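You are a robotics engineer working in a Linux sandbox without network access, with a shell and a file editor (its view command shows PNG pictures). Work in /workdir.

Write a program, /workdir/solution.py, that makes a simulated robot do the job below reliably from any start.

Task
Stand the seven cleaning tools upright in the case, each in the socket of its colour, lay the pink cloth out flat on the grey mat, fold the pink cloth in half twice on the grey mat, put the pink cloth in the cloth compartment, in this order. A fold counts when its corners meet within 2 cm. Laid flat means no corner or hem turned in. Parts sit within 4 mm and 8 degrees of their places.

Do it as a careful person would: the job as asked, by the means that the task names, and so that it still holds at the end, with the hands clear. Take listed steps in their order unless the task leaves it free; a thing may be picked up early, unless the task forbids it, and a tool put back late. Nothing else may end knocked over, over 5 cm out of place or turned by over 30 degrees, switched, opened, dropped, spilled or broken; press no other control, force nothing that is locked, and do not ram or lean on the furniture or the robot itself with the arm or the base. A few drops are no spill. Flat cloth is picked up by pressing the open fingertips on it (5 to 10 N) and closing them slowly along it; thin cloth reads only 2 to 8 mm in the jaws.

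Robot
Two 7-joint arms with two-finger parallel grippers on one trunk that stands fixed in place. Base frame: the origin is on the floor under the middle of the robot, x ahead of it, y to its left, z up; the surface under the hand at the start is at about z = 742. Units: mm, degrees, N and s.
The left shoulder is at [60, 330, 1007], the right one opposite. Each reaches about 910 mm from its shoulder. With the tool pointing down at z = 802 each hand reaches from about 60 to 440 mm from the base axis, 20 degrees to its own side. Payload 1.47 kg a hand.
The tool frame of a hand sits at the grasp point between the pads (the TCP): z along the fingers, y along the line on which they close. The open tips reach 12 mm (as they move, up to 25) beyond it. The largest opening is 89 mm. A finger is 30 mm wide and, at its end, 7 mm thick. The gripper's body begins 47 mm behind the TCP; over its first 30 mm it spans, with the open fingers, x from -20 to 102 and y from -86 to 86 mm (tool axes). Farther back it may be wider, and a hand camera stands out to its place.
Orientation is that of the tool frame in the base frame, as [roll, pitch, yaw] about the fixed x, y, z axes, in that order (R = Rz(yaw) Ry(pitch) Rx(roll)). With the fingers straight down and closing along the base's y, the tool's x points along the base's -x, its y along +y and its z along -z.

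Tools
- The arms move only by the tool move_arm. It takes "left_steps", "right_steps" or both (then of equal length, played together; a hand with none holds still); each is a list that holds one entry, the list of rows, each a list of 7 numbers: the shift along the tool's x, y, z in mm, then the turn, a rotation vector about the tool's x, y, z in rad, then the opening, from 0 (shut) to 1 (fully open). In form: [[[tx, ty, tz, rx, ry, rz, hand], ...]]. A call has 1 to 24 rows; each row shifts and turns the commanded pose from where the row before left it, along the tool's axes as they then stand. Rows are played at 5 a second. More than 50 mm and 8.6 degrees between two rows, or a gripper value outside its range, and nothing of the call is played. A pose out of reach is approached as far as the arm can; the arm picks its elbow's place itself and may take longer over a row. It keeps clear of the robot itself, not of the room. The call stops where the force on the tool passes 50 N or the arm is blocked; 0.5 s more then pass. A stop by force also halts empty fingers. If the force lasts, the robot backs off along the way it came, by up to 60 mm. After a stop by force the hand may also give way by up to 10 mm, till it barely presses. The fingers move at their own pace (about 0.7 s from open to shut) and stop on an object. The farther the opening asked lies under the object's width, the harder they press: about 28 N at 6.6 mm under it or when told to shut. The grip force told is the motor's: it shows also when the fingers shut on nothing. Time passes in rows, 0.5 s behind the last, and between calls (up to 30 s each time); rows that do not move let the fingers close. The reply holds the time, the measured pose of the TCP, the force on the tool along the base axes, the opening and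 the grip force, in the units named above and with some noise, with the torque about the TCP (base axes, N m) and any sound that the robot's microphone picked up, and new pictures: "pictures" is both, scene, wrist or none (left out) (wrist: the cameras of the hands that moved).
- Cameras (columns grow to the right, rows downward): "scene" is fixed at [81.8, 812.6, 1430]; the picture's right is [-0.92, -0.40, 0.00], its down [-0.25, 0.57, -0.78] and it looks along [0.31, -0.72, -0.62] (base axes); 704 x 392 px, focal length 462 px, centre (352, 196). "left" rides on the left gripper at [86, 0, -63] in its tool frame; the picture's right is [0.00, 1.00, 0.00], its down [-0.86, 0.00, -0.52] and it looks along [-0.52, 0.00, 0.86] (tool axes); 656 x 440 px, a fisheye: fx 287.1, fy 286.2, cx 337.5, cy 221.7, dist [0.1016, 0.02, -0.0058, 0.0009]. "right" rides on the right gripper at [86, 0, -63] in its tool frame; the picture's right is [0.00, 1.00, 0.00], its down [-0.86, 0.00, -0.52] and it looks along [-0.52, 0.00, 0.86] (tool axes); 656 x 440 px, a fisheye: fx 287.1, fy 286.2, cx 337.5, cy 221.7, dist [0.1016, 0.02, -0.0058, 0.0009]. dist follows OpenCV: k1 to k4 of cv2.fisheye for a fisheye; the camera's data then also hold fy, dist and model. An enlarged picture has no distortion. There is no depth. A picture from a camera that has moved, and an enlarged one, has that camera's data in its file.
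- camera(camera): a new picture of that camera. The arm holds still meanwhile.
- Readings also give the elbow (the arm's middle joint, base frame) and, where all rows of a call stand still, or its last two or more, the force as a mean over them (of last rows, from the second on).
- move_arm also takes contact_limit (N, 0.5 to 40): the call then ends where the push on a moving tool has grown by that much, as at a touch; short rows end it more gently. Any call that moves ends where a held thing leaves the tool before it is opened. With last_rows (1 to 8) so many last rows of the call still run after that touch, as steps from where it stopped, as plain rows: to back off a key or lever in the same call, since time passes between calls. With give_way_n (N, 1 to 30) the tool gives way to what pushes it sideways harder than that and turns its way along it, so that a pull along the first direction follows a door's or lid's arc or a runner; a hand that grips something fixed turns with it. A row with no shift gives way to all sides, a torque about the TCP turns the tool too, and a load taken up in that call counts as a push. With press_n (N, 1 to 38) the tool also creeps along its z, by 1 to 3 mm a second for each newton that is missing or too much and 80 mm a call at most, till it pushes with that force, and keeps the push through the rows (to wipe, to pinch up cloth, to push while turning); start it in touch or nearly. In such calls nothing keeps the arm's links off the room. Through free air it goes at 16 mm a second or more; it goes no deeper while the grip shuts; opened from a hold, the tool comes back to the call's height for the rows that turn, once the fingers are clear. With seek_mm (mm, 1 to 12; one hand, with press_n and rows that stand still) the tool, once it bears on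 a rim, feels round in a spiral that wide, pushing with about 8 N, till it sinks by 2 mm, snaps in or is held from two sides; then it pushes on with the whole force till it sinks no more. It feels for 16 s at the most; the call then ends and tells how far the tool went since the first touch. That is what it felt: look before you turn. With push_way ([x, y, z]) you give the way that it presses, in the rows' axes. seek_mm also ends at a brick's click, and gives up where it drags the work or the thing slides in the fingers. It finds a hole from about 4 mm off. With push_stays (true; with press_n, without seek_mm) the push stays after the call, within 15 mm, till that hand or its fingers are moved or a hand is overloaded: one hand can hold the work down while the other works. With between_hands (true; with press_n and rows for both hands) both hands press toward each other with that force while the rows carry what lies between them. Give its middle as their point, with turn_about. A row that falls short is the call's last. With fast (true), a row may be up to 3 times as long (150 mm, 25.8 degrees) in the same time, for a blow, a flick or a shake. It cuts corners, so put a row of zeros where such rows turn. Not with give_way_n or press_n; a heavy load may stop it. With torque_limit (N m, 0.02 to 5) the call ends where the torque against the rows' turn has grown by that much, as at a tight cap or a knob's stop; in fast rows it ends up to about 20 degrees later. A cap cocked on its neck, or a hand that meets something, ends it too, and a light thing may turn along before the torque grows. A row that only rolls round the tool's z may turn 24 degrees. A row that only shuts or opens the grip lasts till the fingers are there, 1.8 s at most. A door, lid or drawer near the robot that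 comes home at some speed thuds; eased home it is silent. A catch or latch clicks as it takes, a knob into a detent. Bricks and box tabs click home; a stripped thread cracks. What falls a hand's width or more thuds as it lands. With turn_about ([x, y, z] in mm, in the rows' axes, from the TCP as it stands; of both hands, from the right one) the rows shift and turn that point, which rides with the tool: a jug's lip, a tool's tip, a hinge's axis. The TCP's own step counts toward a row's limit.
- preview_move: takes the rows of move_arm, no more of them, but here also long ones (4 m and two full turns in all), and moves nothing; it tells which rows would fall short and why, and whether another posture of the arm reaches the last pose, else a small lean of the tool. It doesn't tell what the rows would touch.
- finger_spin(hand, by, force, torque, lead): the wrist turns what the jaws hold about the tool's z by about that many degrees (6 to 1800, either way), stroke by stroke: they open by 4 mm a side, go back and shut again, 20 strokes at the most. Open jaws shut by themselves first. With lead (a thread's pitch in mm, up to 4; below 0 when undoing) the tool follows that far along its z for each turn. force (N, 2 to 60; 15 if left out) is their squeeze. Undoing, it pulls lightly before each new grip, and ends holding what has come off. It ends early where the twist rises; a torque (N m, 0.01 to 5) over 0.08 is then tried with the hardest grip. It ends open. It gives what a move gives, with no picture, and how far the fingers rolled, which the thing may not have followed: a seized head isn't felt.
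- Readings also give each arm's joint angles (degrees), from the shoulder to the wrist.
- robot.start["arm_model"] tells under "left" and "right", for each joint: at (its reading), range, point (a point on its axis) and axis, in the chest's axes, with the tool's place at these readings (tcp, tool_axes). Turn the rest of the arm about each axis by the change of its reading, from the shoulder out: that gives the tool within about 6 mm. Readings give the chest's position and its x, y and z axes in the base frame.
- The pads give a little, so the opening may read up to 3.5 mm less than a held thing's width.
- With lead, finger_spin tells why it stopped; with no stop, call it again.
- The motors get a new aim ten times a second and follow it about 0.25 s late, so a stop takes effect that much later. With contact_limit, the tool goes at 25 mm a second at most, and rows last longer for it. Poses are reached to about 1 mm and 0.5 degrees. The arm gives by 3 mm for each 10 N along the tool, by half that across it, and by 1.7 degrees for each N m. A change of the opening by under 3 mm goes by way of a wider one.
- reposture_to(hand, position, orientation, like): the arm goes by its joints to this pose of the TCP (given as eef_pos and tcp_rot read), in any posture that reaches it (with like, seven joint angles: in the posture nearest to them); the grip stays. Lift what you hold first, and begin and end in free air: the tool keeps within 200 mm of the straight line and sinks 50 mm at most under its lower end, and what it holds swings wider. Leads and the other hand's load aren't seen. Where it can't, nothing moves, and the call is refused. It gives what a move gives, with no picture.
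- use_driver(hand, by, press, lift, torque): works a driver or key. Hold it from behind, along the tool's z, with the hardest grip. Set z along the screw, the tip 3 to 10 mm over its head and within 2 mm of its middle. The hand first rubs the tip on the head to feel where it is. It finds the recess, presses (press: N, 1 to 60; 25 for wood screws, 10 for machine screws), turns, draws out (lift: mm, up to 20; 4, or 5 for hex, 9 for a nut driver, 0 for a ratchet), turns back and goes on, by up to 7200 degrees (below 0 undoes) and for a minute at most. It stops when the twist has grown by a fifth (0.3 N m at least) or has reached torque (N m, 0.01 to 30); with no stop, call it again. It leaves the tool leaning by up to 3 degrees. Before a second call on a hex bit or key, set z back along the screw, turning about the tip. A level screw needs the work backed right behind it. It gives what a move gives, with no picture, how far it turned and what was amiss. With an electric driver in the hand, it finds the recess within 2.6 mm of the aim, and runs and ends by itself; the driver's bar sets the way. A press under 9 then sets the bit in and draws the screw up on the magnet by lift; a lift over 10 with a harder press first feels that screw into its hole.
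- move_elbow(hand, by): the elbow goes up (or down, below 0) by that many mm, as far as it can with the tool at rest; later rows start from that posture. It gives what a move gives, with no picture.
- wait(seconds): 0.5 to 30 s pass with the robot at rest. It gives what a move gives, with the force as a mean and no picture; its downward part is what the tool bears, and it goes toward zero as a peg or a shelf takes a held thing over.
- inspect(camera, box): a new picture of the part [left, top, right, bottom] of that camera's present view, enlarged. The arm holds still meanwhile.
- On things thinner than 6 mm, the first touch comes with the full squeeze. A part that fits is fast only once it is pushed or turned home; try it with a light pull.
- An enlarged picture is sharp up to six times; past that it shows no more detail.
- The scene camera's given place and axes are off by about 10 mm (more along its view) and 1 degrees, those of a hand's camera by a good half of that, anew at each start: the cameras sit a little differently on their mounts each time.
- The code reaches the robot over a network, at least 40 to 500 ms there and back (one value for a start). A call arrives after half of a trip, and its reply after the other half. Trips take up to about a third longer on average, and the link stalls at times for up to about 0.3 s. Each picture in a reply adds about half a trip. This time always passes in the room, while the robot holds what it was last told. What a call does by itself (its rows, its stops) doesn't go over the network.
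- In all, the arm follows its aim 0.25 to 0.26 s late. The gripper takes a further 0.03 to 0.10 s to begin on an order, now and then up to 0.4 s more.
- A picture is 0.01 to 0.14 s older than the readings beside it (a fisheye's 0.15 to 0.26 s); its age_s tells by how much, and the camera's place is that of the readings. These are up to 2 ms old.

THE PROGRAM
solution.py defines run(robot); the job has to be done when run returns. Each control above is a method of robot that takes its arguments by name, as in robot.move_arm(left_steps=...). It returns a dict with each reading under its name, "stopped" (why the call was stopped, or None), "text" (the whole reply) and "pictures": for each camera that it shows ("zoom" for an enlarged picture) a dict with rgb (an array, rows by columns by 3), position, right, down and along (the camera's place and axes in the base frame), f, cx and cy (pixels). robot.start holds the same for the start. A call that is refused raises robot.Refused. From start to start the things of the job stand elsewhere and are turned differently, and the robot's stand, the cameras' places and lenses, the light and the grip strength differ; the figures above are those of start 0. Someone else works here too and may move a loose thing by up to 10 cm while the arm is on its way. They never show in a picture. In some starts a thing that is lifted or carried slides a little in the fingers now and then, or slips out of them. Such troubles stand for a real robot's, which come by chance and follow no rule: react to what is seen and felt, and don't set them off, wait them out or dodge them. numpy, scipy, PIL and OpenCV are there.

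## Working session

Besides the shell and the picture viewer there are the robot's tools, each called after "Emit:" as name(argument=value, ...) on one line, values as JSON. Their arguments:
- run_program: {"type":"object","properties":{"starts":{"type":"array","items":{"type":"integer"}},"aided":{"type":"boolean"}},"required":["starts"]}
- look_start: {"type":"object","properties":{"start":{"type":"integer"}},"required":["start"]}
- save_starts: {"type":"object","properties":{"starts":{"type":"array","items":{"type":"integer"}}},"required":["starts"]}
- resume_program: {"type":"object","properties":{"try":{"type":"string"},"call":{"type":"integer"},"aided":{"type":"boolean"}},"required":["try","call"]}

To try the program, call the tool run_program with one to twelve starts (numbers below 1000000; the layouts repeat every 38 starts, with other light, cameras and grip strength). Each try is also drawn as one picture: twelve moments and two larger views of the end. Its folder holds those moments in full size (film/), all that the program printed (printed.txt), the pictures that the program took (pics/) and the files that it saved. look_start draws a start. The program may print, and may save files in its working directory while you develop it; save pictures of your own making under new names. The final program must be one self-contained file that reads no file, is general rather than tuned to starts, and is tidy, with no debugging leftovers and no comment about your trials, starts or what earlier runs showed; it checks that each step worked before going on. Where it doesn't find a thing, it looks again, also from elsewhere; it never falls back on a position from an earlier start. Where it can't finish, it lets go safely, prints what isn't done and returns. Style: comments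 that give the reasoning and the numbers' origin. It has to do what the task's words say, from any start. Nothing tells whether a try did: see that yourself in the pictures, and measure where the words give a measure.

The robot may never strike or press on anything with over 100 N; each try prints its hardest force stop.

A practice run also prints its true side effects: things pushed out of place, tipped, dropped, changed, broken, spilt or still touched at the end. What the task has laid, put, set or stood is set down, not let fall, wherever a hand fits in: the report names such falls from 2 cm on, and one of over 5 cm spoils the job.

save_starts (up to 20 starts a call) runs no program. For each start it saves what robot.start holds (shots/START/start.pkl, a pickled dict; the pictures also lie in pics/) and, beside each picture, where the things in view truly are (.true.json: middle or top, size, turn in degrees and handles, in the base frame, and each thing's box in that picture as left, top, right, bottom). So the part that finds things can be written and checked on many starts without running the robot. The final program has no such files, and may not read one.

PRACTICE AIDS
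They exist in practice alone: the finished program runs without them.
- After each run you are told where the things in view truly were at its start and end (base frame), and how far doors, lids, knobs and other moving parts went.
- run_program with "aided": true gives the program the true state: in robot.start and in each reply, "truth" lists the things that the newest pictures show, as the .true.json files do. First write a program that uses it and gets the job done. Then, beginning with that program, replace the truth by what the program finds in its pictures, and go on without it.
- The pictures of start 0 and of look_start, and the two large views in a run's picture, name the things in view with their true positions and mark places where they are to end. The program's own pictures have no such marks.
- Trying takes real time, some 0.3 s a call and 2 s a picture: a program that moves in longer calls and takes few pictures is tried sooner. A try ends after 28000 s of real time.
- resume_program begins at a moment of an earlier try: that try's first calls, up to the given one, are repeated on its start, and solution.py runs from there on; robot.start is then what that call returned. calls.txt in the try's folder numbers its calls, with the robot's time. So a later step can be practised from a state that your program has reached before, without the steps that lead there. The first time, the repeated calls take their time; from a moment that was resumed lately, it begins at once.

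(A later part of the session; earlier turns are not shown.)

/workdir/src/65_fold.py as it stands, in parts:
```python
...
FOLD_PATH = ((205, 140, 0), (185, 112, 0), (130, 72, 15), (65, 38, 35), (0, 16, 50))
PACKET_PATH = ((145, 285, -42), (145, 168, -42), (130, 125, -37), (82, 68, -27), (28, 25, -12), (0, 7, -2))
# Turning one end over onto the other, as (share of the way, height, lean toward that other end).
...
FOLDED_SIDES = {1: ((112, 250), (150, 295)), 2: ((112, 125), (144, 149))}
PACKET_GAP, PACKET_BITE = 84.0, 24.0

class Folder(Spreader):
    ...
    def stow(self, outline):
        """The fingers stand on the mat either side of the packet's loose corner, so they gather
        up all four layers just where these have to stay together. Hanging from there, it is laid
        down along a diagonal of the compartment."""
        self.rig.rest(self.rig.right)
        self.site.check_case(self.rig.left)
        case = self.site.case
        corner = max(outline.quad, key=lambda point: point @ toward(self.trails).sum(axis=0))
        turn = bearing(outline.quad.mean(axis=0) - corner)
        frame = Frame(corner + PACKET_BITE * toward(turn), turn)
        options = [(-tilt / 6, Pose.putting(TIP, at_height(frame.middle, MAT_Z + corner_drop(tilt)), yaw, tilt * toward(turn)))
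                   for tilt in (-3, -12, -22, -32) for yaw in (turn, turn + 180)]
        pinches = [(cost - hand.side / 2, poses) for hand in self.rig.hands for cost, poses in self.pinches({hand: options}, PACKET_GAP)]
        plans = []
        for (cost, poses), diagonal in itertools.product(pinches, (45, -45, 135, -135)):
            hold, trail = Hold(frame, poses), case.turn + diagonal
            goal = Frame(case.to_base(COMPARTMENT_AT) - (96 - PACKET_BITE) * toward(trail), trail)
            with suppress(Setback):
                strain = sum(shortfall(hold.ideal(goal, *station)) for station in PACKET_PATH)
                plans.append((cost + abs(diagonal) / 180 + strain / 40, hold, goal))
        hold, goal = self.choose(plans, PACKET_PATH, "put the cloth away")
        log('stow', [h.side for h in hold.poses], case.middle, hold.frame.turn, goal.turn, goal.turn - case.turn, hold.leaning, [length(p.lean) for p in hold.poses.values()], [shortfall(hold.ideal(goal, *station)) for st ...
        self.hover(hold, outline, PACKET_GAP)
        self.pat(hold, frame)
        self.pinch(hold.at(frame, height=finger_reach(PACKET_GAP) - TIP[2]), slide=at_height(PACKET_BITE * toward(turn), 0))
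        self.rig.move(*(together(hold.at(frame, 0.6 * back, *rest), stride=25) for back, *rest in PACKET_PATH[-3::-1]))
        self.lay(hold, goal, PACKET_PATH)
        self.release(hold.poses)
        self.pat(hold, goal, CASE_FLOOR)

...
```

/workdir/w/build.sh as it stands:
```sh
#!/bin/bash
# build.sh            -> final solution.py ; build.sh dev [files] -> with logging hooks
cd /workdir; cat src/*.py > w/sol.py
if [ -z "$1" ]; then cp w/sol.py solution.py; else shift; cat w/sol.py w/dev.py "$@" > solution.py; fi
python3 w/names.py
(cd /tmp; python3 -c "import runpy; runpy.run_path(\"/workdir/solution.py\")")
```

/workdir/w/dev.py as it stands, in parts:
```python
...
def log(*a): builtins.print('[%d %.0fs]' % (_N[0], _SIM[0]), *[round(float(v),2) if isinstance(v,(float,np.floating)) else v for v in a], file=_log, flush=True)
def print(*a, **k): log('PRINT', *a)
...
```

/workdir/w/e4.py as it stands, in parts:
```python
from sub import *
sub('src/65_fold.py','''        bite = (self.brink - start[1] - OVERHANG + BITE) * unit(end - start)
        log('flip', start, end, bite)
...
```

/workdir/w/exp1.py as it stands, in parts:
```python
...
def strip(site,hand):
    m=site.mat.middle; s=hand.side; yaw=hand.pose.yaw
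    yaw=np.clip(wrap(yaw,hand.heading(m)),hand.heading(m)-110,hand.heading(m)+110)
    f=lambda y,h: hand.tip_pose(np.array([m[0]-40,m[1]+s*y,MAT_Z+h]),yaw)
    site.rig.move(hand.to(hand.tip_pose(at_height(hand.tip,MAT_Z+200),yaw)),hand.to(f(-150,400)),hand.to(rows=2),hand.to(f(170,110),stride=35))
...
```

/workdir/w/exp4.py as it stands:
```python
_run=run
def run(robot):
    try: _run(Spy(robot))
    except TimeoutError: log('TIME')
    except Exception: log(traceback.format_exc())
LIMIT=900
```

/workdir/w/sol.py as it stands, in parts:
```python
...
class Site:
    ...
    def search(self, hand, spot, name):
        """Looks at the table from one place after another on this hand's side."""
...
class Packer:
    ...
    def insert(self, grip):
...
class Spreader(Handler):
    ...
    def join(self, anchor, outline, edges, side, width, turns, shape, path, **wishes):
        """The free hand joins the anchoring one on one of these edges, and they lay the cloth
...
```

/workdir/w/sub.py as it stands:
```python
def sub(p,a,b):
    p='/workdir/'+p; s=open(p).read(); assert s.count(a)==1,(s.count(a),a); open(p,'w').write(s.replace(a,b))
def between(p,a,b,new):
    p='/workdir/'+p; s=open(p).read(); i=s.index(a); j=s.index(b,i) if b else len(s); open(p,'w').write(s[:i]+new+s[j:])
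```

```bash
cd /workdir && cat > w/se2.py <<'E'
import sys,re,glob,numpy as np
np.set_printoptions(precision=0,suppress=True,linewidth=200)
def rot(P,t):
    t=np.radians(t); return np.c_[P[:,0]*np.cos(t)+P[:,1]*np.sin(t),-P[:,0]*np.sin(t)+P[:,1]*np.cos(t),P[:,2]]
def mx(P): return np.linalg.norm(P[:,None]-P,axis=-1).max()
f=lambda P:' '.join('(%3d,%3d,%2d)'%tuple(np.round(p)) for p in P)
for r in sys.argv[1:]:
  for d in sorted(glob.glob(f'/workdir/runs/{r}*')):
    A=open(d+'/log.txt').read()
    for m in re.finditer(r'\] stow (?:\[-?1\] )?(?:\[[^]]*\] )?(\S+) (\S+) \S+ (\S+) \[np.float64\(([\d.]+)',A):
      try:
        L=A[m.start():]; t0,t1=float(m[1]),float(m[2])
        P=np.array(eval(re.findall(r'truth (\[.*\]\])',A[:m.start()])[-1]),float)
        l=[x for x in L[:L.index('pinched')].split('\n') if "'press_n': 8" in x][-1]
        tcp=np.array(re.search(r'[LR] \[([^]]*)\]',l)[1].split(),float); tcp[2]=742
        H=np.array(eval(re.search(r'hang max \d+ (\[.*\]\])',L)[1]),float)
        S=np.array(eval(re.findall(r'truth (\[.*\]\])',L[:L.index('STOWED')])[-1]),float)
        g=re.search(r'pinched . (\S+)',L)[1]
        o=np.argsort(P[:,2]); P,H,S=rot(P[o]-tcp,t0),H[o],rot(S[o],t1)
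        print(d.split('/')[-1].replace('_start','_').ljust(7),m[4][:3],g,'P%3d'%mx(P),f(P),'|H%3d'%mx(H),H[0,2]-H[1:,2],'|S%3d'%mx(S),f(S[1:]-S[0]))
      except Exception as e: print(d,repr(e))
E
python3 w/se2.py 077 081 086 087
```

```text
077_40  0.0 4.4 P  7 (-12,  0, 1) (-11, -1, 3) ( -7,  3, 4) ( -7,  4, 6) |H 21 [ -4.  -9. -21.] |S 11 (  1,  1, 2) (  5,  3, 6) (  8,  0, 8)
077_41  0.0 2.1 P 13 ( -7,  6, 1) ( -5,  4, 3) ( -5, -3, 8) (  0,  9,11) |H 22 [ -7. -21. -15.] |S 19 (-19,  2, 0) (-17, -6, 1) (-16,  9, 4)
077_43  0.0 3.3 P 11 ( -9,  1, 1) (-10,  6, 2) ( -9, -1, 9) (-11, -1,11) |H 20 [-12. -14. -20.] |S 12 ( -1,  4, 5) (  2, -4, 8) (  6, -6, 9)
077_58  0.0 3.5 P  7 ( -7,  1, 1) ( -8, -3, 6) (-11,  3, 7) ( -5,  2, 8) |H 21 [ -7. -12. -19.] |S 18 ( -2, 10, 5) ( -1, 12, 8) (  7, 14, 9)
077_60  10. 6.6 P  8 (-12,  1, 1) (-13,  2, 2) (-12,  0, 7) (-14,  0, 9) |H 29 [ -8. -12. -27.] |S 19 (-14, 11, 2) ( -6,  1,11) ( -6, -4,12)
077_71  0.0 5.3 P 17 (-11,  3, 1) (-10, -2, 1) ( -9,  3, 3) ( -5,  7,15) |H 31 [ 19.   7. -12.] |S 15 (  7, -5,-3) (  7,-12,-2) ( 11,-11, 5)
077_74  0.0 5.1 P 16 ( -5,  0, 1) ( -4, -4, 1) ( -7,  2, 2) (  8, -1, 9) |H 23 [  6.   7. -16.] |S 11 (  2,  4, 1) (  3,  2, 2) (  9, -1, 7)
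081_38  0.0 6.0 P 19 ( -8, -5, 1) ( -1, -8,11) ( -6,  3,12) ( -1, -2,19) |H 16 [-13. -13. -13.] |S 13 (  4,  3, 5) (  4,  1, 9) (  9, -1,10)
081_42  0.0 6.2 P 12 ( -8,  2, 1) (-10,  0, 3) ( -3, -4, 4) ( -8, -3,12) |H 30 [-15. -15. -30.] |S 18 (-10,  0, 5) (-10, -9, 4) ( -9,-13, 9)
081_44  0.0 4.7 P 15 ( -3, -4, 1) ( -5, 10, 1) ( -3, -4, 8) ( -6, -1,12) |H243 [-219. -224. -239.] |S 76 (-44, 62, 0) (-47, 42, 0) (-49, 44, 4)
081_46  0.0 3.6 P 11 (-10,  3, 1) (-11,  5, 5) ( -1,  1, 8) ( -7,  2, 9) |H 18 [ -9. -11. -18.] |S 19 (  2, 12, 6) ( 16,  8, 7) ( 13,  1, 8)
081_51  0.0 3.0 P 21 ( -8,  5, 1) (  7,-10, 2) ( -4, -4, 3) ( -1,  8, 9) |H 28 [ 12.  -6. -16.] |S 12 ( 10,  1,-1) (  3, -1, 2) (  5,  3,10)
081_55  0.0 4.1 P 24 ( -7, -5, 1) (  5, 14,12) ( -4,  1,13) ( -4,  1,16) |H 13 [ 6. -3.  0.] |S 17 (  7,  7, 1) (  0, -6, 1) ( -3, -8, 2)
081_60  10. 5.5 P 16 ( -6,  4, 1) (-10,  7, 7) ( -7,  1,15) ( -9,  5,17) |H198 [-190. -195. -196.] |S 53 (-18, 51, 0) (-14, 40, 4) (-15, 33, 4)
081_73  0.0 5.2 P 14 ( -8,  1, 1) ( -7, -1, 3) ( -2,  2, 3) ( -3, 10,11) |H 19 [-19. -11. -10.] |S 16 ( 10, -5,10) (  6, -4, 7) ( 11, 10, 7)
087_45  3.0 4.4 P 12 (-19,  1, 1) (-23,  6, 1) (-23, -5, 7) (-18,  5,12) |H 40 [-12. -21. -40.] |S 23 ( -4,  6, 1) (  5,-11, 1) ( 10, -7,14)
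087_66  3.0 5.8 P 11 (-26,  2, 1) (-26,  2, 3) (-24,  1,10) (-23, -3,11) |H 11 [ -7. -11.  -9.] |S 21 (  6, -8, 5) (  8, -8,11) ( 10,-18, 8)
087_67  3.0 5.7 P 11 (-26,  1, 1) (-19,  2, 9) (-19,  6, 9) (-22,  1, 9) |H 32 [-31. -25. -20.] |S 14 ( 11,  1, 9) (  9,  6, 9) (  1,  3, 7)
087_68  3.0 7.0 P 18 (-26,  4, 1) (-22,  6, 3) (-21,  4, 6) (-19,  2,18) |H 19 [-18. -13. -18.] |S 14 ( -2, 12, 4) (  1,  5, 5) (  1, -2, 8)
087_69  3.0 6.1 P 13 (-21,  2, 1) (-23,  5, 2) (-22,  5, 4) (-24,  2,14) |H 19 [-12. -12. -15.] |S 18 (  2, 18, 3) (  4, 13, 3) (  2,  6, 9)
087_72  3.0 6.4 P 10 (-28,  1, 1) (-27,  3, 3) (-25,  4, 6) (-27,  3,11) |H 32 [-22. -29. -31.] |S 36 (  2,  0, 5) ( 13,  5, 8) ( 31,-16,12)
087_88  3.0 4.6 P 18 (-16, 14, 1) (-14, 16, 3) (-19,  7,11) (-18,  1,15) |H 27 [-12. -24. -27.] |S 22 ( -6,  7, 0) ( -6,-11, 3) ( -7,-14, 5)
087_91  3.0 5.0 P 18 (-29, -2, 1) (-28, -2, 3) (-23,  2,11) (-14, -1,12) |H 19 [-16. -19. -13.] |S 17 (  2, -4,10) ( 12, -6,12) ( 12, -5,11)
087_94  2.9 7.1 P 12 (-26, -1, 1) (-26,  2,10) (-23, -2,12) (-23, -1,13) |H 18 [ -1.  -6. -15.] |S 18 (  9,  9, 0) (  5,  2, 6) (  8,-10, 2)
```

```bash
cd /workdir && for d in runs/077* runs/081* runs/087*; do grep -hE "\] (stowed\?|STOWED)" $d/log.txt | tail -2 | cut -c1-120 | tr '\n' ' ' | sed "s#^#$(basename $d) #"; grep -q STOWED $d/log.txt && echo; done | cut -c1-190
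```

```text
077_start40 [406 804s] stowed? [127.6 136.  126.4 142.2] [10.5  2.3  1.7  1. ] [83.4 77. ] [406 804s] STOWED True ([2, 4, 5, 8, 8, 11], [13.0, 5.0, 7.0, 11.0]) [[-51.0, -67.0], [-56.0, -73.0
077_start41 [396 658s] stowed? [135.7 136.3 146.2 122.9] [1.2 3.1 6.7 0.2] [90.1 98.8] [396 658s] STOWED False ([8, 8, 15, 18, 18, 19], [6.0, 5.0, 5.0, 9.0]) [[42.0, 67.0], [34.0, 51.0], [49
077_start43 [418 765s] stowed? [122.2 137.3 128.  138.2] [0.9 0.5 2.  2.1] [72.  67.5] [418 765s] STOWED True ([4, 6, 9, 9, 12, 12], [14.0, 5.0, 10.0, 13.0]) [[-56.0, -62.0], [-64.0, -62.0],
077_start58 [449 740s] stowed? [140.7 131.7 144.  129.2] [ 4.9 11.7  4.3  2. ] [67.9 77.5] [449 740s] STOWED True ([4, 7, 10, 11, 14, 18], [5.0, 10.0, 13.0, 14.0]) [[-68.0, 57.0], [-63.0, 65
077_start60 [464 847s] stowed? [127.9 124.2 145.2 131.3] [4.8 2.2 6.7 1.7] [75.4 81.1] [464 847s] STOWED True ([4, 12, 13, 15, 17, 19], [20.0, 8.0, 10.0, 19.0]) [[48.0, 77.0], [47.0, 70.0], 
077_start71 [437 744s] stowed? [129.4 121.6 147.4 142.8] [5.3 1.4 1.6 4.8] [78.6 74.1] [437 744s] STOWED True ([7, 8, 9, 10, 14, 15], [8.0, 6.0, 13.0, 5.0]) [[71.0, 60.0], [57.0, 64.0], [56.
077_start74 [559 919s] stowed? [144.3 132.8 138.6 142.2] [3.2 2.1 0.9 2.3] [77.8 78.6] [559 919s] STOWED True ([2, 3, 4, 8, 10, 11], [7.0, 14.0, 9.0, 8.0]) [[-62.0, 59.0], [-56.0, 52.0], [-5
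081_start38 [617 1071s] stowed? [133.2 123.3 130.5 137.5] [5.5 1.1 1.7 1.8] -13.42 [617 1071s] STOWED True ([4, 5, 7, 7, 9, 13], [6.0, 11.0, 15.0, 16.0]) [[70.0, 67.0], [69.0, 62.0], [68.0, 
081_start42 [415 771s] stowed? [123.1 120.6 116.3 131.3] [2.2 3.6 3.7 3.7] -9.18 [415 771s] STOWED True ([6, 9, 11, 13, 14, 18], [10.0, 9.0, 14.0, 5.0]) [[73.0, 57.0], [67.0, 63.0], [63.0, 6
081_start44 [423 731s] stowed? [ 97.  152.  127.4 129.3] [ 4.2 10.9  4.3  6.5] 15.14 [423 731s] STOWED False ([5, 19, 19, 62, 65, 76], [9.0, 5.0, 5.0, 5.0]) [[68.0, -37.0], [64.0, 29.0], [51
081_start46 [410 679s] stowed? [136.3 123.4 131.4 120.6] [ 2.7 15.7  2.2  1.4] -16.42 [410 679s] STOWED True ([7, 13, 13, 15, 15, 19], [13.0, 5.0, 11.0, 12.0]) [[-59.0, 58.0], [-69.0, 67.0],
081_start51 [538 889s] stowed? [120.3 136.2 120.6 127.6] [3.2 4.5 6.5 1.2] -20.88 [538 889s] STOWED True ([3, 7, 8, 10, 11, 12], [6.0, 8.0, 16.0, 5.0]) [[65.0, 66.0], [63.0, 64.0], [64.0, 60
081_start55 [428 701s] stowed? [124.3 129.7 137.8 133.4] [4.5 0.2 4.3 4.4] -18.98 [428 701s] STOWED True ([3, 6, 8, 9, 14, 17], [8.0, 9.0, 9.0, 10.0]) [[58.0, -67.0], [49.0, -67.0], [63.0, -
081_start60 [412 768s] stowed? [124.1 110.9 137.5 123.1] [ 3.6  1.8 12.2  2.4] -11.29 [412 768s] STOWED True ([6, 12, 17, 36, 42, 53], [9.0, 5.0, 5.0, 9.0]) [[50.0, 70.0], [16.0, 83.0], [65.
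081_start73 [412 789s] stowed? [123.2 125.7 122.9 140.3] [9.8 1.7 1.5 1.8] -15.57 [412 789s] STOWED True ([5, 9, 14, 15, 15, 16], [16.0, 6.0, 13.0, 13.0]) [[-60.0, 62.0], [-64.0, 72.0], [-63
087_start45 [415 687s] stowed? [130.6 120.8 136.9 129.4] [6.9 2.7 6.9 4.7] -5.77 [415 687s] STOWED True ([7, 12, 14, 18, 19, 23], [19.0, 5.0, 6.0, 6.0]) [[-66.0, 38.0], [-68.0, 50.0], [-67.0
087_start66 [421 836s] stowed? [134.  115.8 125.2 119.4] [3.3 2.1 0.5 0.6] -6.01 [421 836s] STOWED True ([6, 9, 10, 11, 16, 21], [13.0, 5.0, 10.0, 16.0]) [[-58.0, -65.0], [-78.0, -60.0], [-6
087_start67 [538 870s] stowed? [134.1 124.6 128.7 135.6] [3.6 1.3 1.9 1.6] -17.65 [538 870s] STOWED True ([5, 7, 9, 10, 14, 14], [14.0, 14.0, 12.0, 5.0]) [[67.0, 51.0], [72.0, 49.0], [76.0, 
087_start68 [401 716s] stowed? [118.3 107.7 138.5 117.4] [4.5 4.1 7.6 0.9] -11.34 [401 716s] STOWED True ([7, 7, 7, 8, 12, 14], [13.0, 5.0, 9.0, 10.0]) [[72.0, 48.0], [74.0, 48.0], [83.0, 41
087_start69 [588 1090s] stowed? [126.2 134.2 139.7 128.6] [1.5 2.9 2.1 2.3] -3.63 [588 1090s] STOWED True ([4, 10, 10, 13, 14, 18], [14.0, 8.0, 8.0, 5.0]) [[-68.0, -63.0], [-71.0, -56.0], [-
087_start72 [418 693s] stowed? [126.2 121.2 133.5 112. ] [2.7 2.7 5.4 0.8] -14.49 [418 693s] STOWED True ([5, 12, 16, 27, 33, 36], [18.0, 6.0, 11.0, 14.0]) [[-45.0, -63.0], [-78.0, -73.0], [
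087_start88 [477 840s] stowed? [122.5 128.3 135.1 136.4] [7.  0.8 9.2 0.4] -2.08 [477 840s] STOWED True ([3, 8, 13, 16, 18, 22], [10.0, 5.0, 5.0, 8.0]) [[-67.0, 56.0], [-52.0, 61.0], [-51.0,
087_start91 [448 750s] stowed? [119.9 125.  119.3 137.3] [8.1 3.2 1.  2.6] -18.24 [448 750s] STOWED True ([1, 10, 10, 10, 17, 17], [17.0, 5.0, 15.0, 16.0]) [[68.0, -58.0], [73.0, -70.0], [74
087_start94 [446 734s] stowed? [103.6 131.1 124.6 117.9] [3.4 0.4 2.2 6.6] -13.8 [446 734s] STOWED True ([8, 10, 12, 12, 13, 18], [12.0, 12.0, 18.0, 14.0]) [[-78.0, -51.0], [-78.0, -38.0], [
```

```bash
cd /workdir && python3 w/fe.py 087 | cut -c1-260; cat w/fe.py | head -30
```

```text
087_45 [11,11] g3.0 g2.8 o11 o13 F1:13 [-2,-5,0][-10,3,9] s[129,141,270,277] m8 F2:12 [[1,7,0],[-7,0,6],[4,2,11]] s[127,131,141,146] m10
087_64 [12,12] g3.2 g3.1 o8 o11 F1:10 [0,-5,5][10,-4,1] s[126,126,271,286] m8 s[96,129,143,169] m31
087_66 [12,12] g3.3 g3.7 o4 o6 F1:9 [1,0,1][3,-5,8] s[125,127,274,276] m7 F2:11 [[0,0,2],[1,-2,9],[-2,-5,10]] s[128,128,139,140] m3
087_67 [11,11] g2.1 g3.4 o11 o11 F1:11 [1,-5,10][4,1,2] s[124,143,272,277] m8 F2:11 [[5,-4,8],[8,-2,8],[2,-3,8]] s[138,140,140,143] m2
087_68 [12,12] g3.0 g3.8 o16 o21 F1:22 [5,-2,8][5,-4,22] s[125,127,275,278] m4 F2:18 [[4,-2,2],[3,-4,5],[3,-6,17]] s[120,139,140,140] m3
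087_69 [11,11] g2.4 g2.4 o25 o27 F1:26 [0,1,10][6,3,26] s[140,140,276,280] m3 F2:13 [[1,4,1],[2,3,3],[-2,2,13]] s[140,142,142,144] m4
087_72 [12,12] g3.3 g3.2 o6 o7 F1:9 [3,-1,2][5,0,8] s[125,126,274,278] m8 F2:10 [[2,0,2],[4,-1,5],[2,0,10]] s[124,129,136,141] m2
087_75 [12,12] g2.3 g2.6 o12 o14 F1:15 [-2,5,0][5,-1,15] s[138,140,271,282] m5 F2:21 [[6,20,0],[8,10,4],[4,4,14]] s[137,140,142,160] m6
087_88 [12,12] g3.1 g2.3 o5 o4 F1:4 [3,1,3][1,0,3] s[121,144,266,270] m10 F2:18 [[2,0,2],[-7,-3,10],[-10,-8,14]] s[137,139,140,141] m4
087_91 [12,11] g2.9 g3.5 o9 o11 F1:11 [1,0,2][4,10,5] s[123,127,273,277] m6 F2:18 [[0,-1,2],[7,-2,10],[10,-11,11]] s[126,128,138,140] m2
087_94 [12,12] g2.8 g4.5 o9 o8 F1:8 [2,1,8][-2,2,3] s[125,126,273,282] m5 F2:12 [[2,1,9],[1,-3,11],[2,-3,12]] s[125,127,139,141] m2
import sys,re,glob,numpy as np,itertools
for d in sorted(sum([glob.glob(f'/workdir/runs/{a}_*') for a in sys.argv[1:]],[])):
    out='';on=False
    for l in open(d+'/log.txt'):
        t=l.split('] ',1)[-1].strip()
        if t.startswith('fold ['): on=True; out+='\n'+d.split('/')[-1].replace('start','')+' '+re.search(r'\[[-\d, ]+\]',t[6:]).group().replace(' ','')
        if not on: continue
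        if t.startswith('pinched'): out+=' g'+t.split()[2]
        if t.startswith(('ONCE','FOLDED')):
            C=np.array(eval(re.search(r'\[\[.*\]\]',t).group()))
            P=[(a,b) if a[2]>=b[2] else (b,a) for a,b in itertools.combinations(C,2) if np.linalg.norm(a-b)<120]
            if t[0]=='O': out+=' o%s'%t.split()[2]
            elif len(P)<=2: out+=' F1:%s '%t.split()[2]+''.join(str((a-b).tolist()).replace(' ','') for a,b in sorted(P,key=lambda p:-p[0][1]))
            else:
                C=C[np.argsort(C[:,2],kind='stable')]; out+=' F2:%s '%t.split()[2]+str((C[1:]-C[0]).tolist()).replace(' ','')
        if t.startswith('folded?'):
            a=[np.array(x.split(),float) for x in re.findall(r'\[(.*?)\]',t)]; out+=' s%s m%d'%(str(np.sort(a[0]).round().astype(int).tolist()).replace(' ',''),a[1].max())
        if t.startswith(('stow ','anchor')): on=False
    print(out,end='')
print()
```

```bash
cd /workdir && for s in 68 69 75; do grep -hE "\] (ONCE|FOLDED|scooped|flat\?|outline area)" runs/087_start$s/log.txt | grep -B2 -A5 ONCE | cut -c1-200; echo; done; ls runs/087_start69/*.png | tail -22 | tr '\n' ' '
```

```text
[309 529s] outline area 1.01 open 0.99 top 757.0 truth [[659, -220, 749], [657, 53, 753], [388, 48, 751], [392, -219, 757]]
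[309 529s] flat? 1.01 [277.  278.9 278.2 273.2] [4.3 0.8 0.6 3.4]
[325 569s] ONCE max 16 [[108, 137, 1], [111, -139, 1], [106, -137, 8], [101, 135, 16]] top 27.0
[331 583s] ONCE max 21 [[111, 134, -11], [110, -140, 1], [105, -138, 9], [106, 135, 10]] top 29.0
[335 589s] FOLDED max 22 [[-123, -208, -13], [-122, 63, 1], [-117, 61, 9], [-118, -212, 9]] top 25.0
[341 600s] outline area 0.46 open 0.47 top 767.0 truth [[388, -264, 729], [389, 7, 743], [394, 5, 751], [393, -268, 751]]
[345 610s] scooped 2.3 max 17 [[-121, -216, 2], [-123, 62, 1], [-118, 59, 8], [-116, -211, 18]] top 25.0
[352 624s] FOLDED max 18 [[-120, 56, 18], [-123, 62, 1], [-119, 60, 3], [-120, 58, 6]] top 33.0
[356 629s] outline area 0.24 open 0.24 top 775.0 truth [[391, 0, 760], [388, 6, 743], [392, 4, 745], [391, 2, 748]]

[494 893s] outline area 1.02 open 0.99 top 761.0 truth [[739, -298, 751], [471, -313, 761], [445, -43, 750], [720, -30, 745]]
[494 893s] flat? 1.02 [278.4 272.9 275.7 282.4] [1.6 0.5 0.7 0.3]
[510 934s] ONCE max 25 [[109, 139, 1], [101, 132, 24], [112, -135, 11], [113, -134, 1]] top 36.0
[516 949s] ONCE max 27 [[109, 138, -6], [103, 133, 20], [110, -137, 11], [110, -136, 1]] top 39.0
[520 955s] FOLDED max 26 [[-161, -213, -8], [-155, -210, 18], [-162, 61, 11], [-162, 60, 1]] top 18.0
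[526 967s] outline area 0.51 open 0.51 top 760.0 truth [[448, -368, 734], [454, -365, 760], [447, -94, 753], [447, -95, 743]]
[530 978s] scooped 2.8 max 30 [[-160, -215, 5], [-149, -201, 30], [-162, 61, 11], [-162, 60, 1]] top 30.0
[536 991s] FOLDED max 13 [[-164, 62, 14], [-160, 63, 4], [-161, 64, 2], [-162, 60, 1]] top 19.0
[541 996s] outline area 0.27 open 0.26 top 761.0 truth [[445, -93, 756], [449, -92, 746], [448, -91, 744], [447, -95, 743]]

[521 903s] outline area 1.0 open 0.98 top 755.0 truth [[692, 10, 743], [688, -266, 743], [419, -260, 755], [423, 5, 745]]
[521 903s] flat? 1.0 [276.3 279.4 278.2 267.3] [1.3 2.1 4.4 3.7]
[537 943s] ONCE max 12 [[108, -139, 6], [112, 136, 2], [107, 136, 13], [107, -134, 6]] top 33.0
[544 958s] ONCE max 14 [[108, -136, 6], [107, 138, -5], [102, 139, 9], [106, -131, 6]] top 31.0
[548 963s] FOLDED max 15 [[-160, 59, 6], [-159, -215, -6], [-154, -216, 9], [-158, 54, 6]] top 13.0
[555 975s] outline area 0.5 open 0.51 top 755.0 truth [[400, -45, 748], [401, -319, 736], [406, -320, 751], [402, -50, 748]]
[559 984s] scooped 2.4 max 12 [[-159, 59, 6], [-156, -214, 3], [-156, -213, 15], [-158, 54, 6]] top 15.0
[565 996s] FOLDED max 21 [[-161, 60, 1], [-157, 64, 15], [-153, 70, 5], [-155, 80, 1]] top 18.0
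[569 1000s] outline area 0.27 open 0.27 top 760.0 truth [[399, -44, 743], [403, -40, 757], [407, -34, 747], [405, -24, 743]]

runs/087_start69/o0202.png runs/087_start69/o0228.png runs/087_start69/o0248.png runs/087_start69/o0271.png runs/087_start69/o0288.png runs/087_start69/o0305.png runs/087_start69/o0322.png runs/087_start69/o0339.png runs/087_start69/o0352.png runs/087_start69/o0368.png runs/087_start69/o0372.png runs/087_start69/o0406.png runs/087_start69/o0410.png runs/087_start69/o0437.png runs/087_start69/o0456.png runs/087_start69/o0477.png runs/087_start69/o0494.png runs/087_start69/o0526.png runs/087_start69/o0541.png runs/087_start69/o0588.png runs/087_start69/s0567.png runs/087_start69/t0531.png 
```

```bash
cd /workdir && cat > w/ch.py <<'E'
import sys,re,glob,numpy as np
for d in sorted(sum([glob.glob(f'/workdir/runs/{a}_*') for a in sys.argv[1:]],[])):
    out=[];C=None;turn=None
    for l in open(d+'/log.txt'):
        t=l.split('] ',1)[-1].strip()
        if t.startswith(('anchor','end ')): out=[]; C=None; turn=None
        if t.startswith('pull '): turn=float(t.split()[1]); n=t.count(',')+1
        if t.startswith('outline area') and float(t.split()[2])>.6:
            N=np.array(eval(t.split('truth')[1]),float)
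            if turn is not None and C is not None:
                lead=np.argsort(C[:,:2]@[np.cos(np.radians(turn)),np.sin(np.radians(turn))])[:2]
                out.append('p%s%s'%(''.join(map(str,sorted(lead))),'' if n==2 else '*'))
            out.append(str((N[:,2]-742).astype(int).tolist()).replace(' ','')); C=N; turn=None
        if t.startswith('fold ['): print(d.split('/')[-1].replace('start',''),*out[-9:]); out=[]
E
python3 w/ch.py 081 086 087
```

```text
081_38 p03 [5,11,8,15] p01 [5,11,8,14] p12 [6,11,1,14] [6,9,1,14] [6,9,1,14] [6,9,1,14]
081_39 [20,7,1,1] p23 [17,7,1,1] p03 [11,7,-1,1] p01 [8,7,1,1] p12 [11,8,1,1]
081_42 [7,13,1,3] p01 [6,14,1,1] p12 [6,13,1,1]
081_44 [7,3,2,1] p01 [7,3,1,1] p12 [7,2,1,1]
081_46 [1,13,1,1] p01 [0,13,1,1] p12 [1,12,1,1]
081_51 [1,10,1,1] p12 [1,10,1,1] p01 [3,10,0,1] p03 [1,10,2,1] [1,9,2,1] [1,9,2,1]
081_55 [1,13,1,1] p12 [2,13,1,1] p01 [4,13,1,1]
081_60 [-1,10,1,1] p01 [-2,10,1,1] p12 [1,10,1,1]
081_73 [1,6,1,1] p01 [1,7,1,1] p12 [1,6,1,1]Traceback (most recent call last):
  File "/workdir/w/ch.py", line 13, in <module>
    out.append(str((N[:,2]-742).astype(int).tolist()).replace(' ','')); C=N; turn=None
                    ~^^^^^
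IndexError: too many indices for array: array is 1-dimensional, but 2 were indexed
```

```bash
cd /workdir && python3 w/ch.py 087 077; python3 w/mont.py 3 600 runs/087_start69/o0494.png runs/087_start69/o0526.png runs/087_start69/t0531.png
```

```text
077_40 [-1,11,1,1] p01 [-1,10,1,1] p12 [1,9,1,1]
077_41 [1,7,1,1] p01 [1,7,1,4] p12 [1,7,1,3]
077_43 [2,3,1,1] p01 [2,3,1,1] p12 [2,3,1,1]
077_55 [1,13,1,5] p12 [4,10,1,1] p01 [5,10,1,1]
077_58 [1,7,1,1] p12 [2,6,1,1] p01 [3,6,1,3]
077_60 [1,9,1,2] p23 [1,9,1,1] p03 [1,9,1,1] p01 [1,9,1,1] p12 [1,9,1,1]
077_71 [1,1,1,13] p23 [1,11,1,11]
077_74 [1,1,4,1] p01 [1,1,8,1] p03 [1,1,8,1] p23 [1,1,6,1]
087_45 [6,11,1,1] p01 [5,8,1,1] p12 [5,6,1,1]
087_64 [0,4,1,1] p12 [2,5,1,3]
087_66 [2,5,6,1] p01 [5,6,1,1] p12 [10,5,1,1]
087_67 [1,1,15,1] p03 [1,1,11,1]
087_68 [7,9,6,1] p01 [7,11,9,15]
087_69 [1,20,9,1] p12 [9,19,8,3]
087_72 [4,3,4,1] p01 [5,3,1,1] p12 [5,3,1,1]
087_75 [1,1,13,1] p01 [1,1,13,3]
087_88 [20,5,5,1] p12 [14,5,4,1] p23 [16,5,2,1] p03 [5,5,2,1] p01 [4,5,2,1]
087_91 [1,10,1,1] p01 [1,10,1,1] p12 [1,9,1,1] [1,9,1,1] [1,9,1,4]
087_94 [1,7,-1,8] p12 [1,6,-1,9] p01 [3,7,1,8]
```

View /workdir/w/a.png

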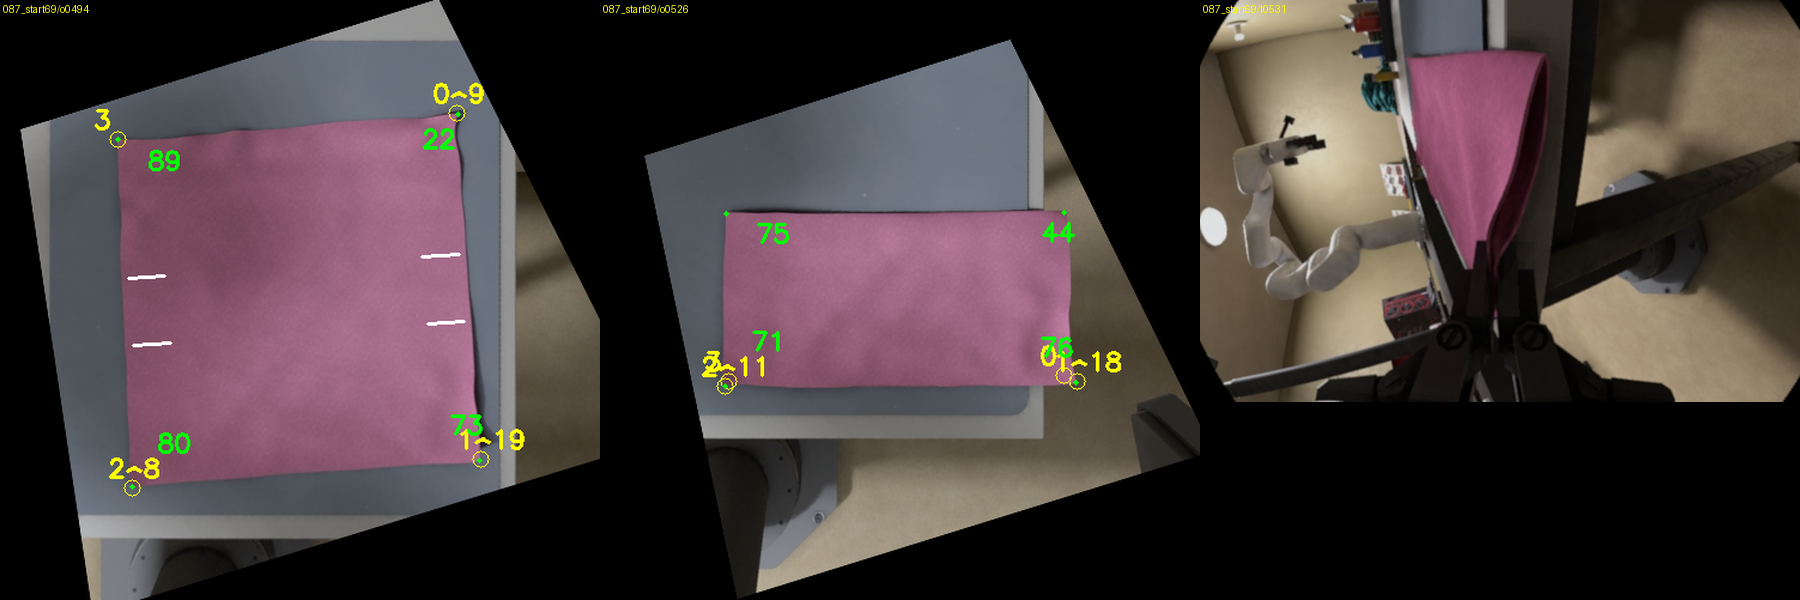

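```bash
cd /workdir && cp -r src old/src_0650 && python3 - <<'E'
import sys; sys.path.insert(0,'w')
from sub import sub
sub('src/65_fold.py',"PACKET_PATH = ((145, 285, -42), (145, 168, -42), (130, 125, -37), (82, 68, -27), (28, 25, -12), (0, 7, -2))","PACKET_PATH = ((152, 290, -45), (152, 178, -45), (136, 133, -40), (85, 74, -30), (28, 29, -15), (0, 10, -4))")
sub('src/65_fold.py',"PACKET_GAP, PACKET_BITE = 84.0, 24.0","PACKET_GAP, PACKET_BITE = 68.0, 13.0")
sub('src/65_fold.py',"(96 - PACKET_BITE)","(93 - PACKET_BITE)")
E
grep -n "def finger_reach" -A8 src/*.py; grep -n "^TIP" src/*.py; w/build.sh dev w/hooks.py w/exp4.py
```

```text
src/35_site.py:4:def finger_reach(gap):
src/35_site.py-5-    """How far the fingertips lie beyond the TCP; they swing back as they open."""
src/35_site.py-6-    return float(np.interp(gap, [0, 15, 30, 45, 60, 75, 89], [24.3, 25.2, 24.9, 23.4, 21, 17.2, 12.3]))
src/35_site.py-7-
src/35_site.py-8-
src/35_site.py-9-def corner_drop(tilt):
src/35_site.py-10-    """How far a fingertip's corner lies under its middle when the hand is tilted edgeways."""
src/35_site.py-11-    return 15 * abs(np.sin(np.radians(tilt)))
src/35_site.py-12-
src/20_rig.py:8:TIP = np.array([0.0, 0.0, 25.0])    # between the fingertips of a hand opened by up to 40 mm
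```

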